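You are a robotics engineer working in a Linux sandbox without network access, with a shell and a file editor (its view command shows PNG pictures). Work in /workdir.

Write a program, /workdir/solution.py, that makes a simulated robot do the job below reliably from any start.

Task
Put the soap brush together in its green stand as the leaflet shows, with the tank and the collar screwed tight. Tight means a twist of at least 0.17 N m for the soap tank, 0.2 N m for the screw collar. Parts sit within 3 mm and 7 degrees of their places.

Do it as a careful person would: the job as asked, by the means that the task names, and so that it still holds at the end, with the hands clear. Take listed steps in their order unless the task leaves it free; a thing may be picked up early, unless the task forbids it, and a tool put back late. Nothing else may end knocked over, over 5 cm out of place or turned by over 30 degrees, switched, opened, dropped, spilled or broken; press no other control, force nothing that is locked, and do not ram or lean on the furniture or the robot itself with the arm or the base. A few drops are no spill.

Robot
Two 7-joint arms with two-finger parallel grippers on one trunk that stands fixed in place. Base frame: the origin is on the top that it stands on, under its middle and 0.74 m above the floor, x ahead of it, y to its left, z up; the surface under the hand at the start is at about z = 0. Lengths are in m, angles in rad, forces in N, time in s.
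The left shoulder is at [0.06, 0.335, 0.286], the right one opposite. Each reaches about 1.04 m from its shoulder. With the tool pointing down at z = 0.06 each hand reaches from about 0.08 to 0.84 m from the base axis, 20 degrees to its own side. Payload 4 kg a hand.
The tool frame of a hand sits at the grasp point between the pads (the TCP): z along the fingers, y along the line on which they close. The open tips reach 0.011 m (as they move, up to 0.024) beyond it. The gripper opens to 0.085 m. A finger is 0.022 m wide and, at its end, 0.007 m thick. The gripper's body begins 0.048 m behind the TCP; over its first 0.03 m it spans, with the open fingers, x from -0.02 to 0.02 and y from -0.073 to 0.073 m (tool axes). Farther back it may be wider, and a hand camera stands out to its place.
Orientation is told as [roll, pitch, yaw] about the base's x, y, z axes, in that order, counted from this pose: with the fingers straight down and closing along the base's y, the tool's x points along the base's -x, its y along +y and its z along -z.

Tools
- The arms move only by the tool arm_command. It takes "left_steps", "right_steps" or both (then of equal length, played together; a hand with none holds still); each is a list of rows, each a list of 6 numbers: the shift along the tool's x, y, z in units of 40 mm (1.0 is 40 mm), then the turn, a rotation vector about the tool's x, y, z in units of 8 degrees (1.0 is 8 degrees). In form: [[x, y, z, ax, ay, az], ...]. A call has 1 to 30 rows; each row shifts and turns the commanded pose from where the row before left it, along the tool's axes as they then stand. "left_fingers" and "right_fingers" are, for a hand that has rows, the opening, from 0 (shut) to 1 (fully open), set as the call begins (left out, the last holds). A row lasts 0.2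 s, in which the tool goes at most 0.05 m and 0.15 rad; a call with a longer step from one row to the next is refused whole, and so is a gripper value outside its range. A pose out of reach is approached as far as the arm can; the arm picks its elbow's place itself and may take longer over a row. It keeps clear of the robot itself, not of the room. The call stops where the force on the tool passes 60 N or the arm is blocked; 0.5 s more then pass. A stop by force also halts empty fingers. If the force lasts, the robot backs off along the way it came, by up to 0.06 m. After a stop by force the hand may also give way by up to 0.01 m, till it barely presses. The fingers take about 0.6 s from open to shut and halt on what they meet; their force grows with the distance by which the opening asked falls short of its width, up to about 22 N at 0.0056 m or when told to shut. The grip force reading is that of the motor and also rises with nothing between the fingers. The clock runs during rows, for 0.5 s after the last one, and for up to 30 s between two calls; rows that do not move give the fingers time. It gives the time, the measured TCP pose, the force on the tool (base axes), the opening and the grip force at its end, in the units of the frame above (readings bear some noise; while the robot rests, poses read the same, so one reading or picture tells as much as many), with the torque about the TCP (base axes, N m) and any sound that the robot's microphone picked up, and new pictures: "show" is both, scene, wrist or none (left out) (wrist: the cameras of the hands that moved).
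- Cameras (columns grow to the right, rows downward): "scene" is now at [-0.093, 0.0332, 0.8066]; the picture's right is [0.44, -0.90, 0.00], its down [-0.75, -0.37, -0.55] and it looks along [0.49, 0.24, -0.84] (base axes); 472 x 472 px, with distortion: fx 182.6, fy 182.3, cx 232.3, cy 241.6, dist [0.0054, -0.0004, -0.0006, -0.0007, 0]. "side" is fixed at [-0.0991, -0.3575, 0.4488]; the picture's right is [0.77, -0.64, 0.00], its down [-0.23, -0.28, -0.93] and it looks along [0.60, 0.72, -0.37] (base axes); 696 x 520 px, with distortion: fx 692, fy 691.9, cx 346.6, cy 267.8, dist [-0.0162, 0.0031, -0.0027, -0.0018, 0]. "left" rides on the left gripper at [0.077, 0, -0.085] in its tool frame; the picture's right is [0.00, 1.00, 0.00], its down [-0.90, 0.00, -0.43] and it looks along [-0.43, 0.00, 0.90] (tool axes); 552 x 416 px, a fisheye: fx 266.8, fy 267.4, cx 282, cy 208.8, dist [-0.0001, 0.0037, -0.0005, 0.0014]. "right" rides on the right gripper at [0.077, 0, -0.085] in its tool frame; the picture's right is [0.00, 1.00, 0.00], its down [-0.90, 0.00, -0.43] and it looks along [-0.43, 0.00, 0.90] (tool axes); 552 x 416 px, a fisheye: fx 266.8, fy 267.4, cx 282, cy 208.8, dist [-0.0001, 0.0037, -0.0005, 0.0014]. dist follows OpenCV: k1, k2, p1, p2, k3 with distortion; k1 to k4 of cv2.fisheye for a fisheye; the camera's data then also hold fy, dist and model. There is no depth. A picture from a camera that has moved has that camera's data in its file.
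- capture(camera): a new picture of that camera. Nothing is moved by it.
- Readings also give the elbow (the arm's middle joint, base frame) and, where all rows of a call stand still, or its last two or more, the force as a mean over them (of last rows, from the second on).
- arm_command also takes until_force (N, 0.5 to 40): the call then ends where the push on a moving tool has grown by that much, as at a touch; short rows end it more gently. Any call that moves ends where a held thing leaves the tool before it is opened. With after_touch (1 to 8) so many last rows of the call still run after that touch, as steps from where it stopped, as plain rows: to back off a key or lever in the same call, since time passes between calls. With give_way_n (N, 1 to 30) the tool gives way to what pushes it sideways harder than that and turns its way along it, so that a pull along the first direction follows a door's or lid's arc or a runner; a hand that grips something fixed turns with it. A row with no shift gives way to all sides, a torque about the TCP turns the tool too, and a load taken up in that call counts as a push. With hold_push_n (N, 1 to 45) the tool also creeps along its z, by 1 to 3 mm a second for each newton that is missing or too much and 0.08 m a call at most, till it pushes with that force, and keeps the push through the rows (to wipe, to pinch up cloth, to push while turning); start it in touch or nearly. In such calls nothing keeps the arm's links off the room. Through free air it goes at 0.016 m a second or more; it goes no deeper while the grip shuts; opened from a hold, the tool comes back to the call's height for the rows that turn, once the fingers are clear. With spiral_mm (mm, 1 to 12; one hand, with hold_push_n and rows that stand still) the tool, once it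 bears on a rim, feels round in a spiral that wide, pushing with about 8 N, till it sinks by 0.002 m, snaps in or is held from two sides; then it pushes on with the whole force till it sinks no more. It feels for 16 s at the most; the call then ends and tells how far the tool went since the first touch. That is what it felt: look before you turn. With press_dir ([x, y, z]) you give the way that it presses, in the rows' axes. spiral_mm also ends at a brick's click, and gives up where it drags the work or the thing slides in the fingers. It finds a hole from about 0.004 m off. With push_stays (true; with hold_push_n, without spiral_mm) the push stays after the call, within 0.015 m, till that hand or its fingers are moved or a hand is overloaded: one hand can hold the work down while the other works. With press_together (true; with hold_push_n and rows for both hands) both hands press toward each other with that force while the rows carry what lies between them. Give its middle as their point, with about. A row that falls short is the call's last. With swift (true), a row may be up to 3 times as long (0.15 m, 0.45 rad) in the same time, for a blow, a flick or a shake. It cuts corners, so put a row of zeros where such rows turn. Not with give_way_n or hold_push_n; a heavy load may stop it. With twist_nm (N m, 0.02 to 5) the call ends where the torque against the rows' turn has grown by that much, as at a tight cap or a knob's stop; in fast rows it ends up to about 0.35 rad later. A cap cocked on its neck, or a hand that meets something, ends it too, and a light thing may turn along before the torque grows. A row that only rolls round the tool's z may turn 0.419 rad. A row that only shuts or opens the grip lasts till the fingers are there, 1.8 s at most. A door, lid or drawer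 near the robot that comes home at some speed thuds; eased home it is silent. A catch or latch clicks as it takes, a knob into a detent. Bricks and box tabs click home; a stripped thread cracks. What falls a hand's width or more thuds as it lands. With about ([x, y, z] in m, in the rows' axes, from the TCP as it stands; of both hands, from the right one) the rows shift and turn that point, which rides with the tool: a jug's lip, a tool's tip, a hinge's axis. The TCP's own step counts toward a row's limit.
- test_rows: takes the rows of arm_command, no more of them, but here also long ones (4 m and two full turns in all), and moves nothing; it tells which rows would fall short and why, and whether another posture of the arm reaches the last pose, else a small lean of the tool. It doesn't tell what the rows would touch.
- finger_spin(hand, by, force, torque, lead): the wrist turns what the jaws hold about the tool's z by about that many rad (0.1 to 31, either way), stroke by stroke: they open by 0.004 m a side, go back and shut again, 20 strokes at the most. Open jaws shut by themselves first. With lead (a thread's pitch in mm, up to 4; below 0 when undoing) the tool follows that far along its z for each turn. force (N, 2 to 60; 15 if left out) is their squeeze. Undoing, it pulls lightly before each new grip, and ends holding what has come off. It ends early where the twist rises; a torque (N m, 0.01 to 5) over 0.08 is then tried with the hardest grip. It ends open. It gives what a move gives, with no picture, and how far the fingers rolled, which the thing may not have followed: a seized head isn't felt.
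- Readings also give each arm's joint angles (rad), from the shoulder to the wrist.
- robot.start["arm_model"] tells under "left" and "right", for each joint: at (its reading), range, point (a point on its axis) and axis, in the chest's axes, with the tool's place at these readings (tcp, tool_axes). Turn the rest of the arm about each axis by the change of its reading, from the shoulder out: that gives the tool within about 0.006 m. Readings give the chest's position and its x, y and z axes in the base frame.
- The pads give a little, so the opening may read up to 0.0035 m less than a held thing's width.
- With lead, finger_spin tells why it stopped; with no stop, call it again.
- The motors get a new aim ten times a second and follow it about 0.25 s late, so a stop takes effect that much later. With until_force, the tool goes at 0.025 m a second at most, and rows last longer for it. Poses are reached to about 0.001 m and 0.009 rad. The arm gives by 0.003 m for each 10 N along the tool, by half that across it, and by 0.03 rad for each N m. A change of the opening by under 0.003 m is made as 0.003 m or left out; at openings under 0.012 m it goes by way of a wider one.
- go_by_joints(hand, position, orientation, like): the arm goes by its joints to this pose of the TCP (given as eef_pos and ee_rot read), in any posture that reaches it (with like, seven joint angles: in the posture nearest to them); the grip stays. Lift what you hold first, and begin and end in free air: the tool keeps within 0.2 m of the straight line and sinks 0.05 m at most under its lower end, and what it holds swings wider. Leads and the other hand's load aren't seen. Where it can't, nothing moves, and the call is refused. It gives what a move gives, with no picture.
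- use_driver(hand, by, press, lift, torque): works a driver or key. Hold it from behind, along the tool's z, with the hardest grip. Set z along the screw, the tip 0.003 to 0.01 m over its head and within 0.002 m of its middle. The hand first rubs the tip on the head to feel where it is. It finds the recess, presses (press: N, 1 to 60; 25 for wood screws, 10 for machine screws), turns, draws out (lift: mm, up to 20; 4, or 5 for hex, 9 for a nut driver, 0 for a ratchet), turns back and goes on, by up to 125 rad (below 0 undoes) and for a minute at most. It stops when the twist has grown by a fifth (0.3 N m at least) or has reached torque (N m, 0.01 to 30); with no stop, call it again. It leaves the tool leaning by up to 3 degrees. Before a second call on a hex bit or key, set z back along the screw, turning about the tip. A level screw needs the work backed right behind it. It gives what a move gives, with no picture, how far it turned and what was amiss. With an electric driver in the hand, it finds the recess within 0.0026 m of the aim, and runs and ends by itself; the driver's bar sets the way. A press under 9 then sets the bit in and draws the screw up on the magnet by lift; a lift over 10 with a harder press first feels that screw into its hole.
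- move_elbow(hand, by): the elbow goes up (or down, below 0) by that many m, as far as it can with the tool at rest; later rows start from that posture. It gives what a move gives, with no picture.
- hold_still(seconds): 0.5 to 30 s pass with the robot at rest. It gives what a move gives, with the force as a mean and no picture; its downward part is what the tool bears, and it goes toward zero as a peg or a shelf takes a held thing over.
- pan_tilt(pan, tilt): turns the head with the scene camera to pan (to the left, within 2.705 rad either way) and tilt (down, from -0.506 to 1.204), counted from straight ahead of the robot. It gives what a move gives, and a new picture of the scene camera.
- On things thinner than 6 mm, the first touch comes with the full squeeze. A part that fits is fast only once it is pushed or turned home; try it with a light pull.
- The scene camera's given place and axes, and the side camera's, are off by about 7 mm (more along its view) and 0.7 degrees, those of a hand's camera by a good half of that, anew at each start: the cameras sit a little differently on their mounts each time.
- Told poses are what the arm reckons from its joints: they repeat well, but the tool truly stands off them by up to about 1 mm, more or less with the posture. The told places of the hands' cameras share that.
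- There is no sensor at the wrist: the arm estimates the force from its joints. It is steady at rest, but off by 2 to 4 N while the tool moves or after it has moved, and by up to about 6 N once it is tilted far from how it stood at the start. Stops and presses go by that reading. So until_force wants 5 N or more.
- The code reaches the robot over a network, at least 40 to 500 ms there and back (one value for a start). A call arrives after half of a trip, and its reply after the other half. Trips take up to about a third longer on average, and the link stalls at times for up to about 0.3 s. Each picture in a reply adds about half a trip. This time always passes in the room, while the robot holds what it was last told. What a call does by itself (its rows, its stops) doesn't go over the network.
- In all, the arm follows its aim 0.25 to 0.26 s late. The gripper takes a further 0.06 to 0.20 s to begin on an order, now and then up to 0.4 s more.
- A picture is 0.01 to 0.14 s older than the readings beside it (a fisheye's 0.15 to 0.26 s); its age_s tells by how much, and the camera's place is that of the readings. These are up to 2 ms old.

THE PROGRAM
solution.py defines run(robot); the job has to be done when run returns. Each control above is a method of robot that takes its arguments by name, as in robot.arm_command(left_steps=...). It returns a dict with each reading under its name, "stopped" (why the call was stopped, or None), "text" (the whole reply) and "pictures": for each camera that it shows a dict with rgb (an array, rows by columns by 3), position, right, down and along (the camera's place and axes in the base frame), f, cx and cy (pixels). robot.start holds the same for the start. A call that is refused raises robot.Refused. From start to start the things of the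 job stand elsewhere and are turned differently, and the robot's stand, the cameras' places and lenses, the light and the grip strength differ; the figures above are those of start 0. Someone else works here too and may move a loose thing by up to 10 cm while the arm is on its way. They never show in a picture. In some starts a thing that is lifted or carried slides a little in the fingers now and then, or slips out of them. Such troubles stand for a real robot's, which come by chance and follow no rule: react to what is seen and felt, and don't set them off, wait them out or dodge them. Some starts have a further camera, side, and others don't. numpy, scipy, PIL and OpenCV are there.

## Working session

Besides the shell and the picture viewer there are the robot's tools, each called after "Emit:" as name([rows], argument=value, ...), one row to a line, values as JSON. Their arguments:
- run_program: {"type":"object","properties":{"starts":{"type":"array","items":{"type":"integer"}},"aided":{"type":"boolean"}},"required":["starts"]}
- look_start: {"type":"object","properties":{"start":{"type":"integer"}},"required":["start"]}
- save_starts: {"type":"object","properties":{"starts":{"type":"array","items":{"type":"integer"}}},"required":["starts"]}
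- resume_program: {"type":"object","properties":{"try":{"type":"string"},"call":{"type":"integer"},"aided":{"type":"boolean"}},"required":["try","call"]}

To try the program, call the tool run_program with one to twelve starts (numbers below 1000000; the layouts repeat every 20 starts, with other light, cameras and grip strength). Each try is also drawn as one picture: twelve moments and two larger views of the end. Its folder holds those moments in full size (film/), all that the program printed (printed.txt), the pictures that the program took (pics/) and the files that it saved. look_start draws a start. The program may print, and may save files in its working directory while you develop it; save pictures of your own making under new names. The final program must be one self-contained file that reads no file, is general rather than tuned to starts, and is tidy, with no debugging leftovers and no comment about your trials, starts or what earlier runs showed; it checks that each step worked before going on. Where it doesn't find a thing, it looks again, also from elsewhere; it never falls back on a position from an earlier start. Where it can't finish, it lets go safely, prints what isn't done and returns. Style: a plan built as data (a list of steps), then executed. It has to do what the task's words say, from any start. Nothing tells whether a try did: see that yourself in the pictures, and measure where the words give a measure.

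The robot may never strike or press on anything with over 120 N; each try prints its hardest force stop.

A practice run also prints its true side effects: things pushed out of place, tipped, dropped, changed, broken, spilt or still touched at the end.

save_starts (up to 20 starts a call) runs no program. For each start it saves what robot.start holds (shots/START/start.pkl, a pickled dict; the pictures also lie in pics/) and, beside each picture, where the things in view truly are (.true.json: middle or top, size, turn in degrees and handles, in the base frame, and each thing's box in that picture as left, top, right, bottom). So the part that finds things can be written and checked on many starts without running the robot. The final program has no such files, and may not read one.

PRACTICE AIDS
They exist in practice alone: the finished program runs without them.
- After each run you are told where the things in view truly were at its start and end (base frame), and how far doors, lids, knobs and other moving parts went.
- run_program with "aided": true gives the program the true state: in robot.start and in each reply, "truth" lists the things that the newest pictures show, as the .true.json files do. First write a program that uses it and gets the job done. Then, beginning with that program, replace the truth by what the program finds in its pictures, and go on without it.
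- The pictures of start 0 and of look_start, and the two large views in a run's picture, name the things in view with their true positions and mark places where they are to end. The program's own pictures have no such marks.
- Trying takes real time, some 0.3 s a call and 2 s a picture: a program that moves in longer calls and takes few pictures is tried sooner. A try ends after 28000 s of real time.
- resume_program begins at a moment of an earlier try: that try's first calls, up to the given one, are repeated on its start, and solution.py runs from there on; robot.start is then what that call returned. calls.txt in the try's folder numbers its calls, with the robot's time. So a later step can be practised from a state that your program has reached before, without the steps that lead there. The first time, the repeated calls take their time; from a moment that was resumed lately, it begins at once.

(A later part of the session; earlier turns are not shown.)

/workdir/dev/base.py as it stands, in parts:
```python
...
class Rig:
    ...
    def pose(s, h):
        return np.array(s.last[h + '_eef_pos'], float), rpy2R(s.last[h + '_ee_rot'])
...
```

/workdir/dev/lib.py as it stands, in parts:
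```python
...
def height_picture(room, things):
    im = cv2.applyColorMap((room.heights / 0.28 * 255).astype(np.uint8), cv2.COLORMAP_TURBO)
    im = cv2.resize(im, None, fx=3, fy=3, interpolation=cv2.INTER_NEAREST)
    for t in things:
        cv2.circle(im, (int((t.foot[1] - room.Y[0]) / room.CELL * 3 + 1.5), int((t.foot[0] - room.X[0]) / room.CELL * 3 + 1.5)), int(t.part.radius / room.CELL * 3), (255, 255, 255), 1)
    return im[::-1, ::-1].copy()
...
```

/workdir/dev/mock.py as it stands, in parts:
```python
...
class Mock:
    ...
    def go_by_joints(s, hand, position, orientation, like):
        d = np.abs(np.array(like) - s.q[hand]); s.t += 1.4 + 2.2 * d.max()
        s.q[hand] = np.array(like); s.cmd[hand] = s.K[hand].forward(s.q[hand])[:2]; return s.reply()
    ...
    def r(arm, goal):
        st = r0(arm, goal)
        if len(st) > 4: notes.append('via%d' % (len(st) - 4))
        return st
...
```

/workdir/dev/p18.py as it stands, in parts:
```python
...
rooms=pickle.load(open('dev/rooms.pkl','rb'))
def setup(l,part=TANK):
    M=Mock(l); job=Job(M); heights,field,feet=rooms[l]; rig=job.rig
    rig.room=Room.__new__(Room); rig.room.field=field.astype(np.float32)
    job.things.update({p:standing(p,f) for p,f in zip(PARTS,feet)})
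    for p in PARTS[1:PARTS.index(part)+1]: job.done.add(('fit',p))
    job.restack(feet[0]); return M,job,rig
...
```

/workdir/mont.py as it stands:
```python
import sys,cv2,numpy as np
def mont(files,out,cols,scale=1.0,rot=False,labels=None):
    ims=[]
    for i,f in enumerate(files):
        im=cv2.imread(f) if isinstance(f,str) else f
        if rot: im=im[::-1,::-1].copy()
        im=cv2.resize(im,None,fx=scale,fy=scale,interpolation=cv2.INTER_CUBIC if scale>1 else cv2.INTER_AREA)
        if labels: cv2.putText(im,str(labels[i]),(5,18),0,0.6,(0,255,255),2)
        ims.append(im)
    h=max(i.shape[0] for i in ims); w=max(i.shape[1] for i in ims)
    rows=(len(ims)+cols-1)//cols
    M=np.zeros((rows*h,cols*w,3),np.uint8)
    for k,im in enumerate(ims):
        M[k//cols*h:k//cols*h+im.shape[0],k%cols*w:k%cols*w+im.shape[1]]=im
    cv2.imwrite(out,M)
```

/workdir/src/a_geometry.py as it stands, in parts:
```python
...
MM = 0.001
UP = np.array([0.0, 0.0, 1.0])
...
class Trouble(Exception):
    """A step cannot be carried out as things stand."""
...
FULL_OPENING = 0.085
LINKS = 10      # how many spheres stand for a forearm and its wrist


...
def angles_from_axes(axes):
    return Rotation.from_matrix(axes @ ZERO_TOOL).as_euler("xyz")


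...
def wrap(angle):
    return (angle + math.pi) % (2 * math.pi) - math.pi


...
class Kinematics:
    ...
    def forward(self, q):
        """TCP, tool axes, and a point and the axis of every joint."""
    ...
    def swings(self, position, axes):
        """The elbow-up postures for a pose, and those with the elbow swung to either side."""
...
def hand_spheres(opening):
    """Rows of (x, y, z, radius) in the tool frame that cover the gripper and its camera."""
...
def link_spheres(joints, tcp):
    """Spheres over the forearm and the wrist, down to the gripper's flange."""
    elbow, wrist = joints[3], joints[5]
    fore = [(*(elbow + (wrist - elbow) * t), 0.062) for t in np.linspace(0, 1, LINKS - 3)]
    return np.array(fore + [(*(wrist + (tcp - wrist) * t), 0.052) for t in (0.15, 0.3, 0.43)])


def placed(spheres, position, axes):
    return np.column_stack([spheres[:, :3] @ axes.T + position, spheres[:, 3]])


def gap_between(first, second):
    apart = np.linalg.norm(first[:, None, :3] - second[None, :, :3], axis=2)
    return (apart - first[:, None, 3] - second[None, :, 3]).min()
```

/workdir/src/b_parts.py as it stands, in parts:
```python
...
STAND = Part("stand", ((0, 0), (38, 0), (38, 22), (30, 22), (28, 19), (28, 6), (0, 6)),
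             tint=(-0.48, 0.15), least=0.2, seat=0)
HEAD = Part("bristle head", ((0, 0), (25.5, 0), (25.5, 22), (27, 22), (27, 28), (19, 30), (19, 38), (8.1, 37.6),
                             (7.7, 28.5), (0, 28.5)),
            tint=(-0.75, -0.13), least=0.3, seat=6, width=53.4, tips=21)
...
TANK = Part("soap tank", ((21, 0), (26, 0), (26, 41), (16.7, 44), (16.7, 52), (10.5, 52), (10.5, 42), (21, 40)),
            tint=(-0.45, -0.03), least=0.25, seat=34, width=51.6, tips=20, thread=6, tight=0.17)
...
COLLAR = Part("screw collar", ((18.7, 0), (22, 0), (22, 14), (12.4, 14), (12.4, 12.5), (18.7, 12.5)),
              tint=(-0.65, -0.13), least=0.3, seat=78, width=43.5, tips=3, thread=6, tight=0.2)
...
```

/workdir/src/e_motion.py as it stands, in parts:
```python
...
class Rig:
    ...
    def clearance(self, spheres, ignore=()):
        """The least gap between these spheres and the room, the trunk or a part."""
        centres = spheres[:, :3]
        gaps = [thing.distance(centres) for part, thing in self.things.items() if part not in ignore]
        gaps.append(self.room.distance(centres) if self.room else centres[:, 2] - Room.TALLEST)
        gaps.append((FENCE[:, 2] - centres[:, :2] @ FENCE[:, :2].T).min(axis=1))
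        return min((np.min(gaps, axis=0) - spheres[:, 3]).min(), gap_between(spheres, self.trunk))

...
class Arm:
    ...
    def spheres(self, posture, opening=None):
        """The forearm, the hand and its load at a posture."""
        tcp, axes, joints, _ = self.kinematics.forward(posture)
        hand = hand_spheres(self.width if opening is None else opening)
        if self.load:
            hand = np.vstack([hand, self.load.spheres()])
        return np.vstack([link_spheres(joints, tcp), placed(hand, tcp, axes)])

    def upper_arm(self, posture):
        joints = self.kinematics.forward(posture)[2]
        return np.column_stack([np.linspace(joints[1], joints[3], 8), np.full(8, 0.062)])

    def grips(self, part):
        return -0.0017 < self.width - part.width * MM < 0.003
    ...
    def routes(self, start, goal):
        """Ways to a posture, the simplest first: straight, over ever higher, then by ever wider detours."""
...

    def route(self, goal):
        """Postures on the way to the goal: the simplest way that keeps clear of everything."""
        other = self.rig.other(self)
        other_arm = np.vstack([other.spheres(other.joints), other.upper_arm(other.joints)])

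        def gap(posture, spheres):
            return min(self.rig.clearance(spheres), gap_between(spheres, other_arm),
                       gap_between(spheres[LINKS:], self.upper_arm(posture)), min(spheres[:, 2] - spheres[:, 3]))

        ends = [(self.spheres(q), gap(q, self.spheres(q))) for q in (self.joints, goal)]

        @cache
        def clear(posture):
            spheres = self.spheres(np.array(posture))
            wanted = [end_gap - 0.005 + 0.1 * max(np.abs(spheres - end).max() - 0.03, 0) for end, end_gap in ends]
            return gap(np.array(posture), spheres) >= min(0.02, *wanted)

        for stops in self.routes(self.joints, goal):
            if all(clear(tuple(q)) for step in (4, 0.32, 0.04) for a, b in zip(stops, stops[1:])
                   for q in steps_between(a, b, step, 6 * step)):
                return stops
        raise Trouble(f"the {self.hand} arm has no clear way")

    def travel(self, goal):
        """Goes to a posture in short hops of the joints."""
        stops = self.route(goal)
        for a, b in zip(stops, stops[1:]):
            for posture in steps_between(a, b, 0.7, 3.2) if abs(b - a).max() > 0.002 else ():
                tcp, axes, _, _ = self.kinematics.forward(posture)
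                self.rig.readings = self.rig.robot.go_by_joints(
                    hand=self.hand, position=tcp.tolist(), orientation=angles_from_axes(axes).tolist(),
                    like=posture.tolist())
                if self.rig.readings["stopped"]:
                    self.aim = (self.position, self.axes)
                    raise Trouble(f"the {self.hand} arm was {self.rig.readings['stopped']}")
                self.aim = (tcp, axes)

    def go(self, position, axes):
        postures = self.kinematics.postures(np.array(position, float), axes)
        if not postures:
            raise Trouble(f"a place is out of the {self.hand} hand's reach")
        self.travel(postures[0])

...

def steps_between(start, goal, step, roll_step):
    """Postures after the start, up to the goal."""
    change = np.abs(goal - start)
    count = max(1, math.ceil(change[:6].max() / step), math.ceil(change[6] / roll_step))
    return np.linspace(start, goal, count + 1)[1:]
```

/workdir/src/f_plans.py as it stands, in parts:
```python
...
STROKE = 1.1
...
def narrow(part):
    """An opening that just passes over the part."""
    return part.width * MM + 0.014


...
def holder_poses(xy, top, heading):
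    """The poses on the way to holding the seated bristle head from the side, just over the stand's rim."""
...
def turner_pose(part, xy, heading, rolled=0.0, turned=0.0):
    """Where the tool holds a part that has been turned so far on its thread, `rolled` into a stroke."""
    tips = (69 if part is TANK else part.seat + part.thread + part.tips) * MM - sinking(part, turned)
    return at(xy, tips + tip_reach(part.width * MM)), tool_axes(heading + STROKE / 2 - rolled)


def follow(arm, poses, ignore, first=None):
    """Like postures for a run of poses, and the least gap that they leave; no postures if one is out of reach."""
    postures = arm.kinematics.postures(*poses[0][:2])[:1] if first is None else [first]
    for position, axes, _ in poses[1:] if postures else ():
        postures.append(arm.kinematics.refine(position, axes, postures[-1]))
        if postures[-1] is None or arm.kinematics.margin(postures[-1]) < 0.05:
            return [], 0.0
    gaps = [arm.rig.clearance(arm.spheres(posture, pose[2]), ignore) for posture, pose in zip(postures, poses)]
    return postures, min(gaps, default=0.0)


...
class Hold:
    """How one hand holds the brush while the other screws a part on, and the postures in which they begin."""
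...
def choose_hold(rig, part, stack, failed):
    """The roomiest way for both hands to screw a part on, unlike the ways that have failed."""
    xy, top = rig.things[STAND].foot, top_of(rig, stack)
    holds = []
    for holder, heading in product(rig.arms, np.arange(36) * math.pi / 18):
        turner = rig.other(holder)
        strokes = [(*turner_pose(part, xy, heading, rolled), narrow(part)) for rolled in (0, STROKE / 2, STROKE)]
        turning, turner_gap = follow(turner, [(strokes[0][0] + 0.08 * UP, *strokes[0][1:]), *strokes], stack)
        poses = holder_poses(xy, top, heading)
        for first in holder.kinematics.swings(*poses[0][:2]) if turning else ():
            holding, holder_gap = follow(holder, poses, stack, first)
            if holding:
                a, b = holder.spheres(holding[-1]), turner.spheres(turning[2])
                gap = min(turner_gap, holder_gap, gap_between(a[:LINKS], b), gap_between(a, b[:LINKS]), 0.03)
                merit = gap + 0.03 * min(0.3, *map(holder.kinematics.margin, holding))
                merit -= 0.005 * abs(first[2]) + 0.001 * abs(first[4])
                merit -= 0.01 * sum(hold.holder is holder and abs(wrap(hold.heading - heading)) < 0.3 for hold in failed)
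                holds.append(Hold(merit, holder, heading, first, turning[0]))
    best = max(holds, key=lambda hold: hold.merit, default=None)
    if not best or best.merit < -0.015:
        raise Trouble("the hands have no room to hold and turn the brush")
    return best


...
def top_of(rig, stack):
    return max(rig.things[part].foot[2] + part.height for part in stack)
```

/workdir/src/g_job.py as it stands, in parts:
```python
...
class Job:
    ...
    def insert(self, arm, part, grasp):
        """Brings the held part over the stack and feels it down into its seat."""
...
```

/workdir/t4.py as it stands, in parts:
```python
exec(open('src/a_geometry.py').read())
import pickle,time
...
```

```bash
cd /workdir && python - <<'E'
import re
p='src/a_geometry.py'; s=open(p).read()
s=s.replace('''LINKS = 10      # how many spheres stand for a forearm and its wrist
''','''UPPER, LINKS = 10, 20       # so many of an arm's spheres stand for its upper arm, and for all but its hand
''')
s=s.replace('''    """Spheres over the forearm and the wrist, down to the gripper's flange."""
    elbow, wrist = joints[3], joints[5]
    fore = [(*(elbow + (wrist - elbow) * t), 0.062) for t in np.linspace(0, 1, LINKS - 3)]
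    return np.array(fore + [(*(wrist + (tcp - wrist) * t), 0.052) for t in (0.15, 0.3, 0.43)])
''','''    """Spheres over an arm from its shoulder down to the gripper's flange."""
    shoulder, elbow, wrist = joints[1::2]
    centres = np.vstack([np.linspace(shoulder, elbow, UPPER, endpoint=False), np.linspace(elbow, wrist, 7),
                         wrist + np.outer([0.15, 0.3, 0.43], tcp - wrist)])
    return np.column_stack([centres, [0.062] * (LINKS - 3) + [0.052] * 3])
''')
open(p,'w').write(s)
p='src/e_motion.py'; s=open(p).read()
s=s.replace('''        """The forearm, the hand and its load at a posture."""''','''        """The arm, the hand and its load at a posture."""''')
s=s.replace('''    def upper_arm(self, posture):
        joints = self.kinematics.forward(posture)[2]
        return np.column_stack([np.linspace(joints[1], joints[3], 8), np.full(8, 0.062)])

''','')
old=s[s.index('    def route(self, goal):'):s.index('    def go(self, position, axes):')]
new='''    def route(self, goal):
        """Hops of the joints to a posture: the simplest way that keeps clear of everything."""
        other = self.rig.other(self)
        other_arm = other.spheres(other.joints)

        def gap(spheres):
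            return min(self.rig.clearance(spheres[UPPER:]), gap_between(spheres, other_arm),
                       gap_between(spheres[LINKS:], spheres[:UPPER]), min(spheres[:, 2] - spheres[:, 3]))

        ends = [(spheres, gap(spheres)) for spheres in map(self.spheres, (self.joints, goal))]

        @cache
        def clear(posture):
            spheres = self.spheres(np.array(posture))
            wanted = [end_gap - 0.005 + 0.1 * max(np.abs(spheres - end).max() - 0.03, 0) for end, end_gap in ends]
            return gap(spheres) >= min(0.02, *wanted)

        for stops in self.routes(self.joints, goal):
            hops = steps_along(stops, 0.7, 3.2)
            for posture in hops[:-1]:       # a pose with the wrist straight doesn't tell the posture
                posture[5] = math.copysign(max(abs(posture[5]), 0.2), posture[5])
            if all(clear(tuple(q)) for step in (4, 0.32, 0.04) for q in steps_along([stops[0], *hops], step, 6 * step)):
                return hops
        raise Trouble(f"the {self.hand} arm has no clear way")

    def travel(self, goal):
        for posture in self.route(goal):
            tcp, axes, _, _ = self.kinematics.forward(posture)
            self.rig.readings = self.rig.robot.go_by_joints(
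                hand=self.hand, position=tcp.tolist(), orientation=angles_from_axes(axes).tolist(),
                like=posture.tolist())
            if self.rig.readings["stopped"]:
                self.aim = (self.position, self.axes)
                raise Trouble(f"the {self.hand} arm was {self.rig.readings['stopped']}")
            self.aim = (tcp, axes)

'''
s=s.replace(old,new)
old=s[s.index('def steps_between('):]
new='''def steps_along(stops, step, roll_step):
    """Postures after the first stop, by way of the others, with no joint turning by more than a step."""
    steps = []
    for start, goal in zip(stops, stops[1:]):
        change = np.abs(goal - start)
        if change.max() > 0.002:
            steps += list(np.linspace(start, goal, math.ceil(max(change[:6].max() / step, change[6] / roll_step)) + 1)[1:])
    return steps
'''
s=s.replace(old,new)
open(p,'w').write(s)
p='src/f_plans.py'; s=open(p).read()
s=s.replace("arm.rig.clearance(arm.spheres(posture, pose[2]), ignore)","arm.rig.clearance(arm.spheres(posture, pose[2])[UPPER:], ignore)")
old=s[s.index('        poses = holder_poses(xy, top, heading)\n'):s.index('    best = max(holds')]
new='''        poses = holder_poses(xy, top, heading)
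        for first in holder.kinematics.swings(*poses[0][:2]) if turning else ():
            holding, holder_gap = follow(holder, poses, stack, first)
            if holding:
                a, b = holder.spheres(holding[-1]), [turner.spheres(posture) for posture in turning[:3]]
                arms_gap = min(min(gap_between(a[:LINKS], c), gap_between(a, c[:LINKS])) for c in b)
                merit = min(turner_gap, holder_gap, arms_gap - 0.01, 0.03)
                merit += 0.03 * min(0.2, *map(holder.kinematics.margin, holding))
                merit -= 0.005 * abs(first[2]) + 0.003 * abs(first[4])
                merit -= 0.01 * sum(hold.holder is holder and abs(wrap(hold.heading - heading)) < 0.3 for hold in failed)
                holds.append(Hold(merit, holder, heading, first, turning[0]))
'''
s=s.replace(old,new)
open(p,'w').write(s)
E
cat > dev/p20.py <<'E'
exec(open('/workdir/dev/p18.py').read().split("def rolled")[0])
np.set_printoptions(precision=2, suppress=True, linewidth=200)
for l in map(int,sys.argv[1:]):
    M,job,rig=setup(l); xy=job.things[STAND].foot; top=top_of(rig,job.stack); stack=job.stack; part=TANK; res=[]
    for holder, heading in product(rig.arms, np.arange(36) * math.pi / 18):
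        turner = rig.other(holder)
        strokes = [(*turner_pose(part, xy, heading, rolled), narrow(part)) for rolled in (0, STROKE / 2, STROKE)]
        turning, turner_gap = follow(turner, [(strokes[0][0] + 0.08 * UP, *strokes[0][1:]), *strokes], stack)
        poses = holder_poses(xy, top, heading)
        for first in holder.kinematics.swings(*poses[0][:2]) if turning else ():
            holding, holder_gap = follow(holder, poses, stack, first)
            if holding:
                a, b = holder.spheres(holding[-1]), [turner.spheres(posture) for posture in turning[:3]]
                arms_gap = min(min(gap_between(a[:LINKS], c), gap_between(a, c[:LINKS])) for c in b)
                mg=min(map(holder.kinematics.margin, holding))
                merit = min(turner_gap, holder_gap, arms_gap - 0.01, 0.03)+0.03*min(0.2,mg)-0.005*abs(first[2])-0.003*abs(first[4])
                res.append((merit,abs(first[4])>1.6,'%s h%.0f t%.0f h%.0f a%.0f m%.2f'%(holder.hand[0],math.degrees(heading),turner_gap*1e3,holder_gap*1e3,arms_gap*1e3,mg),first))
    res.sort(key=lambda r:-r[0])
    print(l,xy[:2],*['| %.0f %s %s'%(r[0]*1e3,r[2],r[3][[2,4,5,6]]) for f in (0,1) for r in [r for r in res if r[1]==f][:1]])
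E
python dev/p20.py $(seq 0 19)
```

```text
0 [0.35 0.36] | 33 r h40 t63 h31 a55 m0.85 [ 0.   -1.02 -0.85  0.48] | 30 r h40 t63 h31 a55 m0.22 [ 0.    2.12  0.85 -2.66]
1 [0.36 0.03] | 28 l h50 t65 h24 a36 m0.28 [ 0.    0.8   1.63 -2.65] | 24 l h270 t65 h25 a55 m0.18 [-0.3   1.62 -0.96  0.02]
2 [0.22 0.29] | -34 l h60 t39 h-30 a-16 m0.24 [-0.6  -2.46 -1.48 -0.38]
3 [0.36 0.14] | 31 r h40 t103 h34 a55 m0.11 [ 0.   -0.61 -1.26 -0.06] | 30 r h0 t100 h35 a55 m0.59 [-0.3  -1.63 -1.44  0.45]
4 [0.27 0.12] | 22 l h60 t62 h19 a37 m0.30 [ 0.3   0.46  1.49 -2.68] | 15 l h60 t62 h19 a37 m0.31 [ 0.3  -2.68 -1.49  0.46]
5 [0.19 0.07] | 33 l h150 t75 h37 a55 m0.19 [-0.6  -0.    1.85  2.55] | 22 l h210 t74 h23 a55 m0.57 [ 0.    2.42 -1.42 -0.23]
6 [0.38 0.26] | 36 r h60 t69 h39 a55 m0.38 [ 0.   -0.06 -1.02  0.01] | 30 r h100 t76 h37 a55 m0.19 [ 0.   -1.84  1.02  2.68]
7 [0.15 0.02] | 33 r h200 t38 h30 a55 m0.24 [-0.3  -0.35  1.8   2.59] | 29 l h210 t35 h35 a55 m0.48 [ 0.    2.27 -1.35 -0.21]
8 [0.16 0.21] | 23 l h210 t34 h41 a39 m0.13 [-0.3   2.85 -1.3  -0.3 ]
9 [0.41 0.33] | 35 r h50 t75 h30 a55 m0.67 [ 0.   -0.44 -0.82  0.18] | 30 r h30 t69 h41 a55 m0.29 [ 0.    1.97  0.89 -2.59]
10 [0.13 0.03] | 23 r h180 t20 h37 a55 m0.19 [ 0.   -0.69  1.64  2.75] | 20 l h210 t21 h28 a55 m0.40 [ 0.    2.26 -1.3  -0.16]
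11 [0.19 0.26] | -14 l h30 t16 h-6 a15 m0.06 [ 0.3  -2.74 -0.97  0.16]
12 [0.24 0.17] | 18 r h350 t95 h26 a30 m0.16 [-0.6   1.39  1.88 -2.64] | 17 r h350 t95 h27 a30 m0.17 [-0.6  -1.76 -1.88  0.49]
13 [0.47 0.29] | 35 r h50 t31 h29 a55 m0.64 [ 0.   -0.26 -0.82  0.1 ] | 21 r h20 t20 h48 a55 m0.38 [ 0.    1.81  0.94 -2.49]
14 [0.22 0.18] | 7 l h100 t58 h6 a25 m0.38 [ 0.9  -0.12  1.66 -2.34] | -10 l h70 t58 h-1 a5 m0.16 [ 0.3  -2.82 -1.46  0.37]
15 [ 0.34 -0.04] | 33 r h290 t62 h30 a44 m0.27 [ 0.3   0.45  1.77 -2.51] | 26 r h290 t62 h30 a44 m0.27 [ 0.3  -2.69 -1.77  0.63]
16 [0.43 0.19] | 36 r h50 t37 h36 a55 m0.27 [ 0.   -0.16 -1.12  0.01] | 31 r h10 t35 h71 a55 m0.21 [ 0.    1.67  1.09 -2.65]
17 [0.46 0.21] | 19 r h70 t15 h23 a55 m0.46 [ 0.    0.6  -0.99 -0.14] | 12 r h80 t14 h15 a55 m0.20 [ 0.3  -2.21  1.15  2.72]
18 [0.12 0.08] | 31 r h190 t27 h59 a55 m0.26 [ 0.   -0.68  1.78  2.65] | 26 r h160 t27 h56 a55 m0.62 [ 0.    2.19 -1.42 -0.38]
19 [0.28 0.29] | 27 l h210 t71 h24 a52 m0.40 [-0.6  -0.03  1.64  2.57] | 26 l h290 t94 h48 a55 m0.11 [ 0.    2.32 -1.12  0.08]
```

```bash
cd /workdir && cat > dev/p21.py <<'E'
exec(open('/workdir/dev/p18.py').read().split("def rolled")[0])
ims=[]
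for l in map(int,sys.argv[1:]):
    M,job,rig=setup(l); rig.room.heights=rooms[l][0]
    im=height_picture(rig.room,job.things.values())
    ims.append(im[60:400,0:440])
mont(ims,'/workdir/m.png',3,labels=sys.argv[1:])
E
python dev/p21.py 2 11 14 && ls shots/2/pics shots/11/pics && python - <<'E'
import cv2,sys
sys.path.insert(0,'/workdir')
from mont import mont
ims=[cv2.imread('/workdir/m.png')]
S=[cv2.resize(cv2.imread(f'/workdir/shots/{l}/pics/000_scene.png')[60:420,30:450],(440,377)) for l in (2,11,14)]
import numpy as np
row=np.hstack(S); m=ims[0]; w=max(m.shape[1],row.shape[1])
pad=lambda a:np.pad(a,((0,0),(0,w-a.shape[1]),(0,0)))
cv2.imwrite('/workdir/m.png',np.vstack([pad(m),pad(row)]))
E
```

```text
shots/11/pics:
000_left.json
000_left.png
000_left.true.json
000_right.json
000_right.png
000_right.true.json
000_scene.json
000_scene.png
000_scene.true.json
000_side.json
000_side.png
000_side.true.json

shots/2/pics:
000_left.json
000_left.png
000_left.true.json
000_right.json
000_right.png
000_right.true.json
000_scene.json
000_scene.png
000_scene.true.json
000_side.json
000_side.png
000_side.true.json
```

View /workdir/m.png

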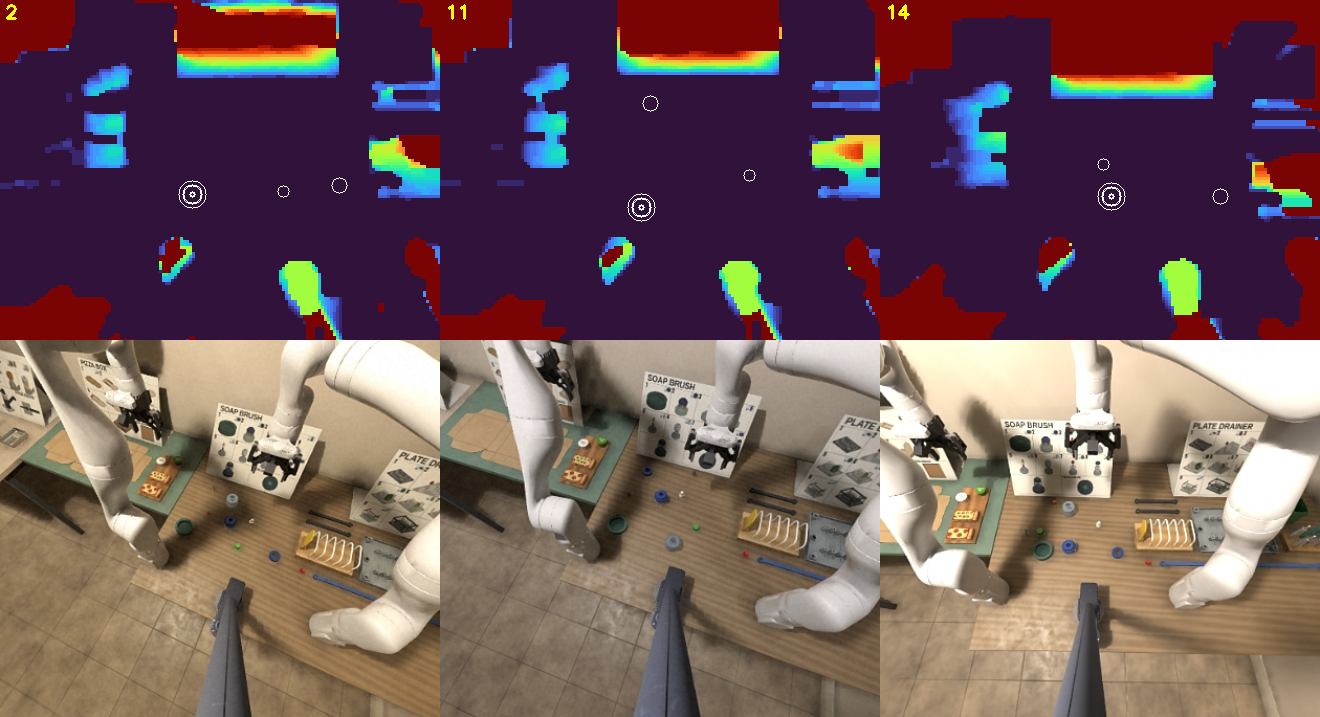

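```bash
cd /workdir && cat > dev/p22.py <<'E'
exec(open('/workdir/dev/lib.py').read())
xy=np.zeros(3)
hp=holder_poses(xy,0.09,0.0)[-1]
A=placed(hand_spheres(HEAD.width*MM),*hp[:2])
for part in (TANK,COLLAR):
  for turned in (0,12.6):
    out=[]
    for off in np.arange(0,1.7,0.15):
        p,R=turner_pose(part,xy,off-STROKE/2,0,turned)
        B=placed(hand_spheres(narrow(part)),p,R)
        d=np.linalg.norm(A[:,None,:3]-B[None,:,:3],axis=2)-A[:,None,3]-B[None,:,3]
        i,j=np.unravel_index(d.argmin(),d.shape)
        out.append('%.2f:%.0f(%d,%d)'%(off,d.min()*1000,i,j))
    print(part.name,turned,*out)
print(np.round(hand_spheres(0.066),3))
E
python dev/p22.py
```

```text
soap tank 0 0.00:10(4,0) 0.15:9(13,9) 0.30:8(14,9) 0.45:5(14,9) 0.60:4(19,17) 0.75:1(19,15) 0.90:-6(19,15) 1.05:-14(19,15) 1.20:-22(19,15) 1.35:-28(19,15) 1.50:-33(19,15) 1.65:-32(19,15)
soap tank 12.6 0.00:5(4,0) 0.15:3(13,9) 0.30:3(13,9) 0.45:2(14,9) 0.60:1(14,9) 0.75:-1(19,17) 0.90:-7(19,15) 1.05:-14(19,15) 1.20:-22(19,15) 1.35:-29(19,15) 1.50:-33(19,15) 1.65:-33(19,15)
screw collar 0 0.00:23(19,7) 0.15:21(19,16) 0.30:19(19,16) 0.45:16(19,14) 0.60:10(19,14) 0.75:4(19,14) 0.90:-3(19,14) 1.05:-9(19,14) 1.20:-15(19,14) 1.35:-19(19,14) 1.50:-22(19,14) 1.65:-22(19,14)
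screw collar 12.6 0.00:20(19,8) 0.15:18(19,17) 0.30:16(19,17) 0.45:14(19,17) 0.60:10(19,14) 0.75:4(19,14) 0.90:-3(19,15) 1.05:-10(19,15) 1.20:-16(19,15) 1.35:-21(19,15) 1.50:-24(19,15) 1.65:-24(19,15)
[[-0.005  0.037  0.013  0.007]
 [ 0.005  0.037  0.013  0.007]
 [-0.005  0.037  0.002  0.007]
 [ 0.005  0.037  0.002  0.007]
 [ 0.     0.043 -0.016  0.014]
 [ 0.     0.046 -0.042  0.018]
 [ 0.     0.052 -0.065  0.021]
 [ 0.     0.015 -0.07   0.024]
 [ 0.     0.018 -0.098  0.038]
 [-0.005 -0.037  0.013  0.007]
 [ 0.005 -0.037  0.013  0.007]
 [-0.005 -0.037  0.002  0.007]
 [ 0.005 -0.037  0.002  0.007]
 [ 0.    -0.043 -0.016  0.014]
 [ 0.    -0.046 -0.042  0.018]
 [ 0.    -0.052 -0.065  0.021]
 [ 0.    -0.015 -0.07   0.024]
 [ 0.    -0.018 -0.098  0.038]
 [ 0.     0.    -0.135  0.046]
 [ 0.077  0.    -0.098  0.026]
 [ 0.055  0.    -0.125  0.028]]
```

```bash
cd /workdir && cat > dev/p20.py <<'E'
exec(open('/workdir/dev/p18.py').read().split("def rolled")[0])
np.set_printoptions(precision=2, suppress=True, linewidth=200)
for l in map(int,sys.argv[1:]):
    M,job,rig=setup(l); xy=job.things[STAND].foot; top=top_of(rig,job.stack); stack=job.stack; part=TANK; res=[]
    for holder, heading in product(rig.arms, np.arange(36) * math.pi / 18):
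      turner = rig.other(holder)
      for a0,ln in ((0.55,1.1),(0.6,0.5),(-0.1,0.5)):
        strokes = [(*turner_pose(part, xy, heading+a0-STROKE/2, rolled), narrow(part)) for rolled in (0, ln / 2, ln)]
        turning, turner_gap = follow(turner, [(strokes[0][0] + 0.08 * UP, *strokes[0][1:]), *strokes], stack)
        poses = holder_poses(xy, top, heading)
        for first in holder.kinematics.swings(*poses[0][:2]) if turning else ():
            holding, holder_gap = follow(holder, poses, stack, first)
            if holding:
                a, b = holder.spheres(holding[-1]), [turner.spheres(posture) for posture in turning[:3]]
                arms_gap = min(min(gap_between(a[:LINKS], c), gap_between(a, c[:LINKS])) for c in b)
                mg=min(map(holder.kinematics.margin, holding))
                merit = min(turner_gap, holder_gap, arms_gap - 0.01, 0.03)+0.03*min(0.2,mg)-0.005*abs(first[2])-0.003*abs(first[4])
                res.append((merit,(abs(first[4])>1.6)+2*(ln<1),'%s h%.0f %s t%.0f h%.0f a%.0f m%.2f'%(holder.hand[0],math.degrees(heading),a0,turner_gap*1e3,holder_gap*1e3,arms_gap*1e3,mg),first))
    res.sort(key=lambda r:-r[0])
    print(l,xy[:2],*['\n  | %.0f %s %s'%(r[0]*1e3,r[2],r[3]) for f in range(4) for r in [r for r in res if r[1]==f][:2]])
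E
python dev/p20.py 2 11 14 8 12 4
```

```text
2 [0.22 0.29] 
  | -34 l h60 0.55 t39 h-30 a-16 m0.24 [ 1.12  0.93 -0.6   2.29 -2.46 -1.48 -0.38] 
  | -35 l h60 0.55 t39 h-32 a17 m0.21 [ 1.77  0.82  0.3   2.32 -2.71 -1.11  0.22] 
  | 26 l h270 0.6 t43 h28 a50 m0.22 [-1.03  0.81  0.    2.31  2.61 -1.2  -0.01] 
  | 24 l h270 0.6 t43 h28 a55 m0.23 [-1.25  0.84 -0.3   2.31  2.72 -1.1  -0.23]
11 [0.19 0.26] 
  | -14 l h30 0.55 t16 h-6 a15 m0.06 [ 2.36  0.83  0.3   2.47 -2.74 -0.97  0.16] 
  | -24 l h70 0.55 t17 h-17 a-4 m0.11 [ 1.73  0.84  0.3   2.16 -2.86 -1.27  0.28] 
  | 10 l h250 -0.1 t16 h12 a24 m0.25 [-0.77  0.81  0.    2.28  2.7  -1.24 -0.03] 
  | 7 l h250 -0.1 t16 h13 a24 m0.16 [-0.99  0.84 -0.3   2.27  2.81 -1.15 -0.25]
14 [0.22 0.18] 
  | 7 l h100 0.55 t58 h6 a25 m0.38 [ 1.66  1.14  0.9   1.69 -0.12  1.66 -2.34] 
  | -2 l h70 0.55 t58 h-0 a5 m0.23 [ 1.65  0.9   0.3   1.89  0.32  1.46 -2.77] 
  | -10 l h70 0.55 t58 h-1 a5 m0.16 [ 1.66  0.9   0.3   1.89 -2.82 -1.46  0.37] 
  | -16 l h210 0.55 t64 h-14 a33 m0.38 [-0.02  0.87  0.    1.93  2.67 -1.49 -0.16] 
  | 23 l h220 -0.1 t75 h20 a55 m0.19 [-0.34  0.88 -0.3   2.02 -0.41  1.32  2.8 ] 
  | 22 l h220 -0.1 t75 h20 a55 m0.49 [-0.54  0.97 -0.6   2.01 -0.26  1.24  2.56] 
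  | 18 l h220 -0.1 t75 h20 a49 m0.44 [-0.13  0.85  0.    2.03  2.61 -1.42 -0.14] 
  | 16 l h220 -0.1 t75 h20 a55 m0.26 [-0.34  0.88 -0.3   2.02  2.73 -1.32 -0.34]
8 [0.16 0.21] 
  | 23 l h210 0.55 t34 h41 a39 m0.13 [-0.31  0.86 -0.3   2.1   2.85 -1.3  -0.3 ] 
  | 11 l h200 0.55 t31 h32 a29 m0.08 [-0.17  0.88 -0.3   2.03  2.89 -1.36 -0.31] 
  | 26 l h230 -0.1 t33 h32 a38 m0.26 [-0.37  0.81  0.    2.27  2.65 -1.24 -0.03] 
  | 25 l h230 -0.1 t33 h32 a39 m0.22 [-0.59  0.84 -0.3   2.26  2.76 -1.15 -0.25]
12 [0.24 0.17] 
  | 18 r h350 0.55 t95 h26 a30 m0.16 [ 1.47  1.13 -0.6   1.4   1.39  1.88 -2.64] 
  | 12 r h0 0.55 t95 h13 a30 m0.22 [ 1.47  1.07 -0.6   1.61  1.46  1.78 -2.7 ] 
  | 17 r h350 0.55 t95 h27 a30 m0.17 [ 1.47  1.13 -0.6   1.4  -1.76 -1.88  0.49] 
  | 11 r h0 0.55 t95 h13 a30 m0.26 [ 1.47  1.07 -0.6   1.61 -1.68 -1.78  0.44] 
  | 31 r h130 -0.1 t93 h39 a55 m0.18 [ 0.59  0.9   0.    1.81 -1.31  1.27  2.69] 
  | 29 r h130 -0.1 t93 h48 a55 m0.15 [ 0.79  0.92  0.3   1.82 -1.43  1.47  2.73] 
  | 30 r h130 -0.1 t93 h39 a55 m0.72 [ 0.59  0.9   0.    1.81  1.83 -1.27 -0.45] 
  | 29 r h130 -0.1 t93 h48 a55 m0.57 [ 0.79  0.92  0.3   1.81  1.72 -1.47 -0.41]
4 [0.27 0.12] 
  | 22 l h60 0.55 t62 h19 a37 m0.30 [ 1.65  0.94  0.3   1.74  0.46  1.49 -2.68] 
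  | 15 r h340 0.55 t64 h14 a48 m0.28 [ 1.55  1.05 -0.3   1.42  1.12  1.73 -2.64] 
  | 15 l h60 0.55 t62 h19 a37 m0.31 [ 1.65  0.94  0.3   1.74 -2.68 -1.49  0.46] 
  | 13 r h340 0.55 t64 h15 a49 m0.31 [ 1.55  1.05 -0.3   1.42 -2.02 -1.73  0.5 ] 
  | 22 l h60 0.6 t62 h19 a37 m0.30 [ 1.65  0.94  0.3   1.74  0.46  1.49 -2.68] 
  | 22 l h60 -0.1 t70 h19 a37 m0.30 [ 1.65  0.94  0.3   1.74  0.46  1.49 -2.68] 
  | 19 l h260 0.6 t62 h22 a55 m0.12 [-0.34  0.81  0.    2.41  2.06 -1.15  0.08] 
  | 19 r h130 -0.1 t62 h19 a55 m0.72 [ 0.47  0.9   0.    1.81  1.93 -1.31 -0.43]
```

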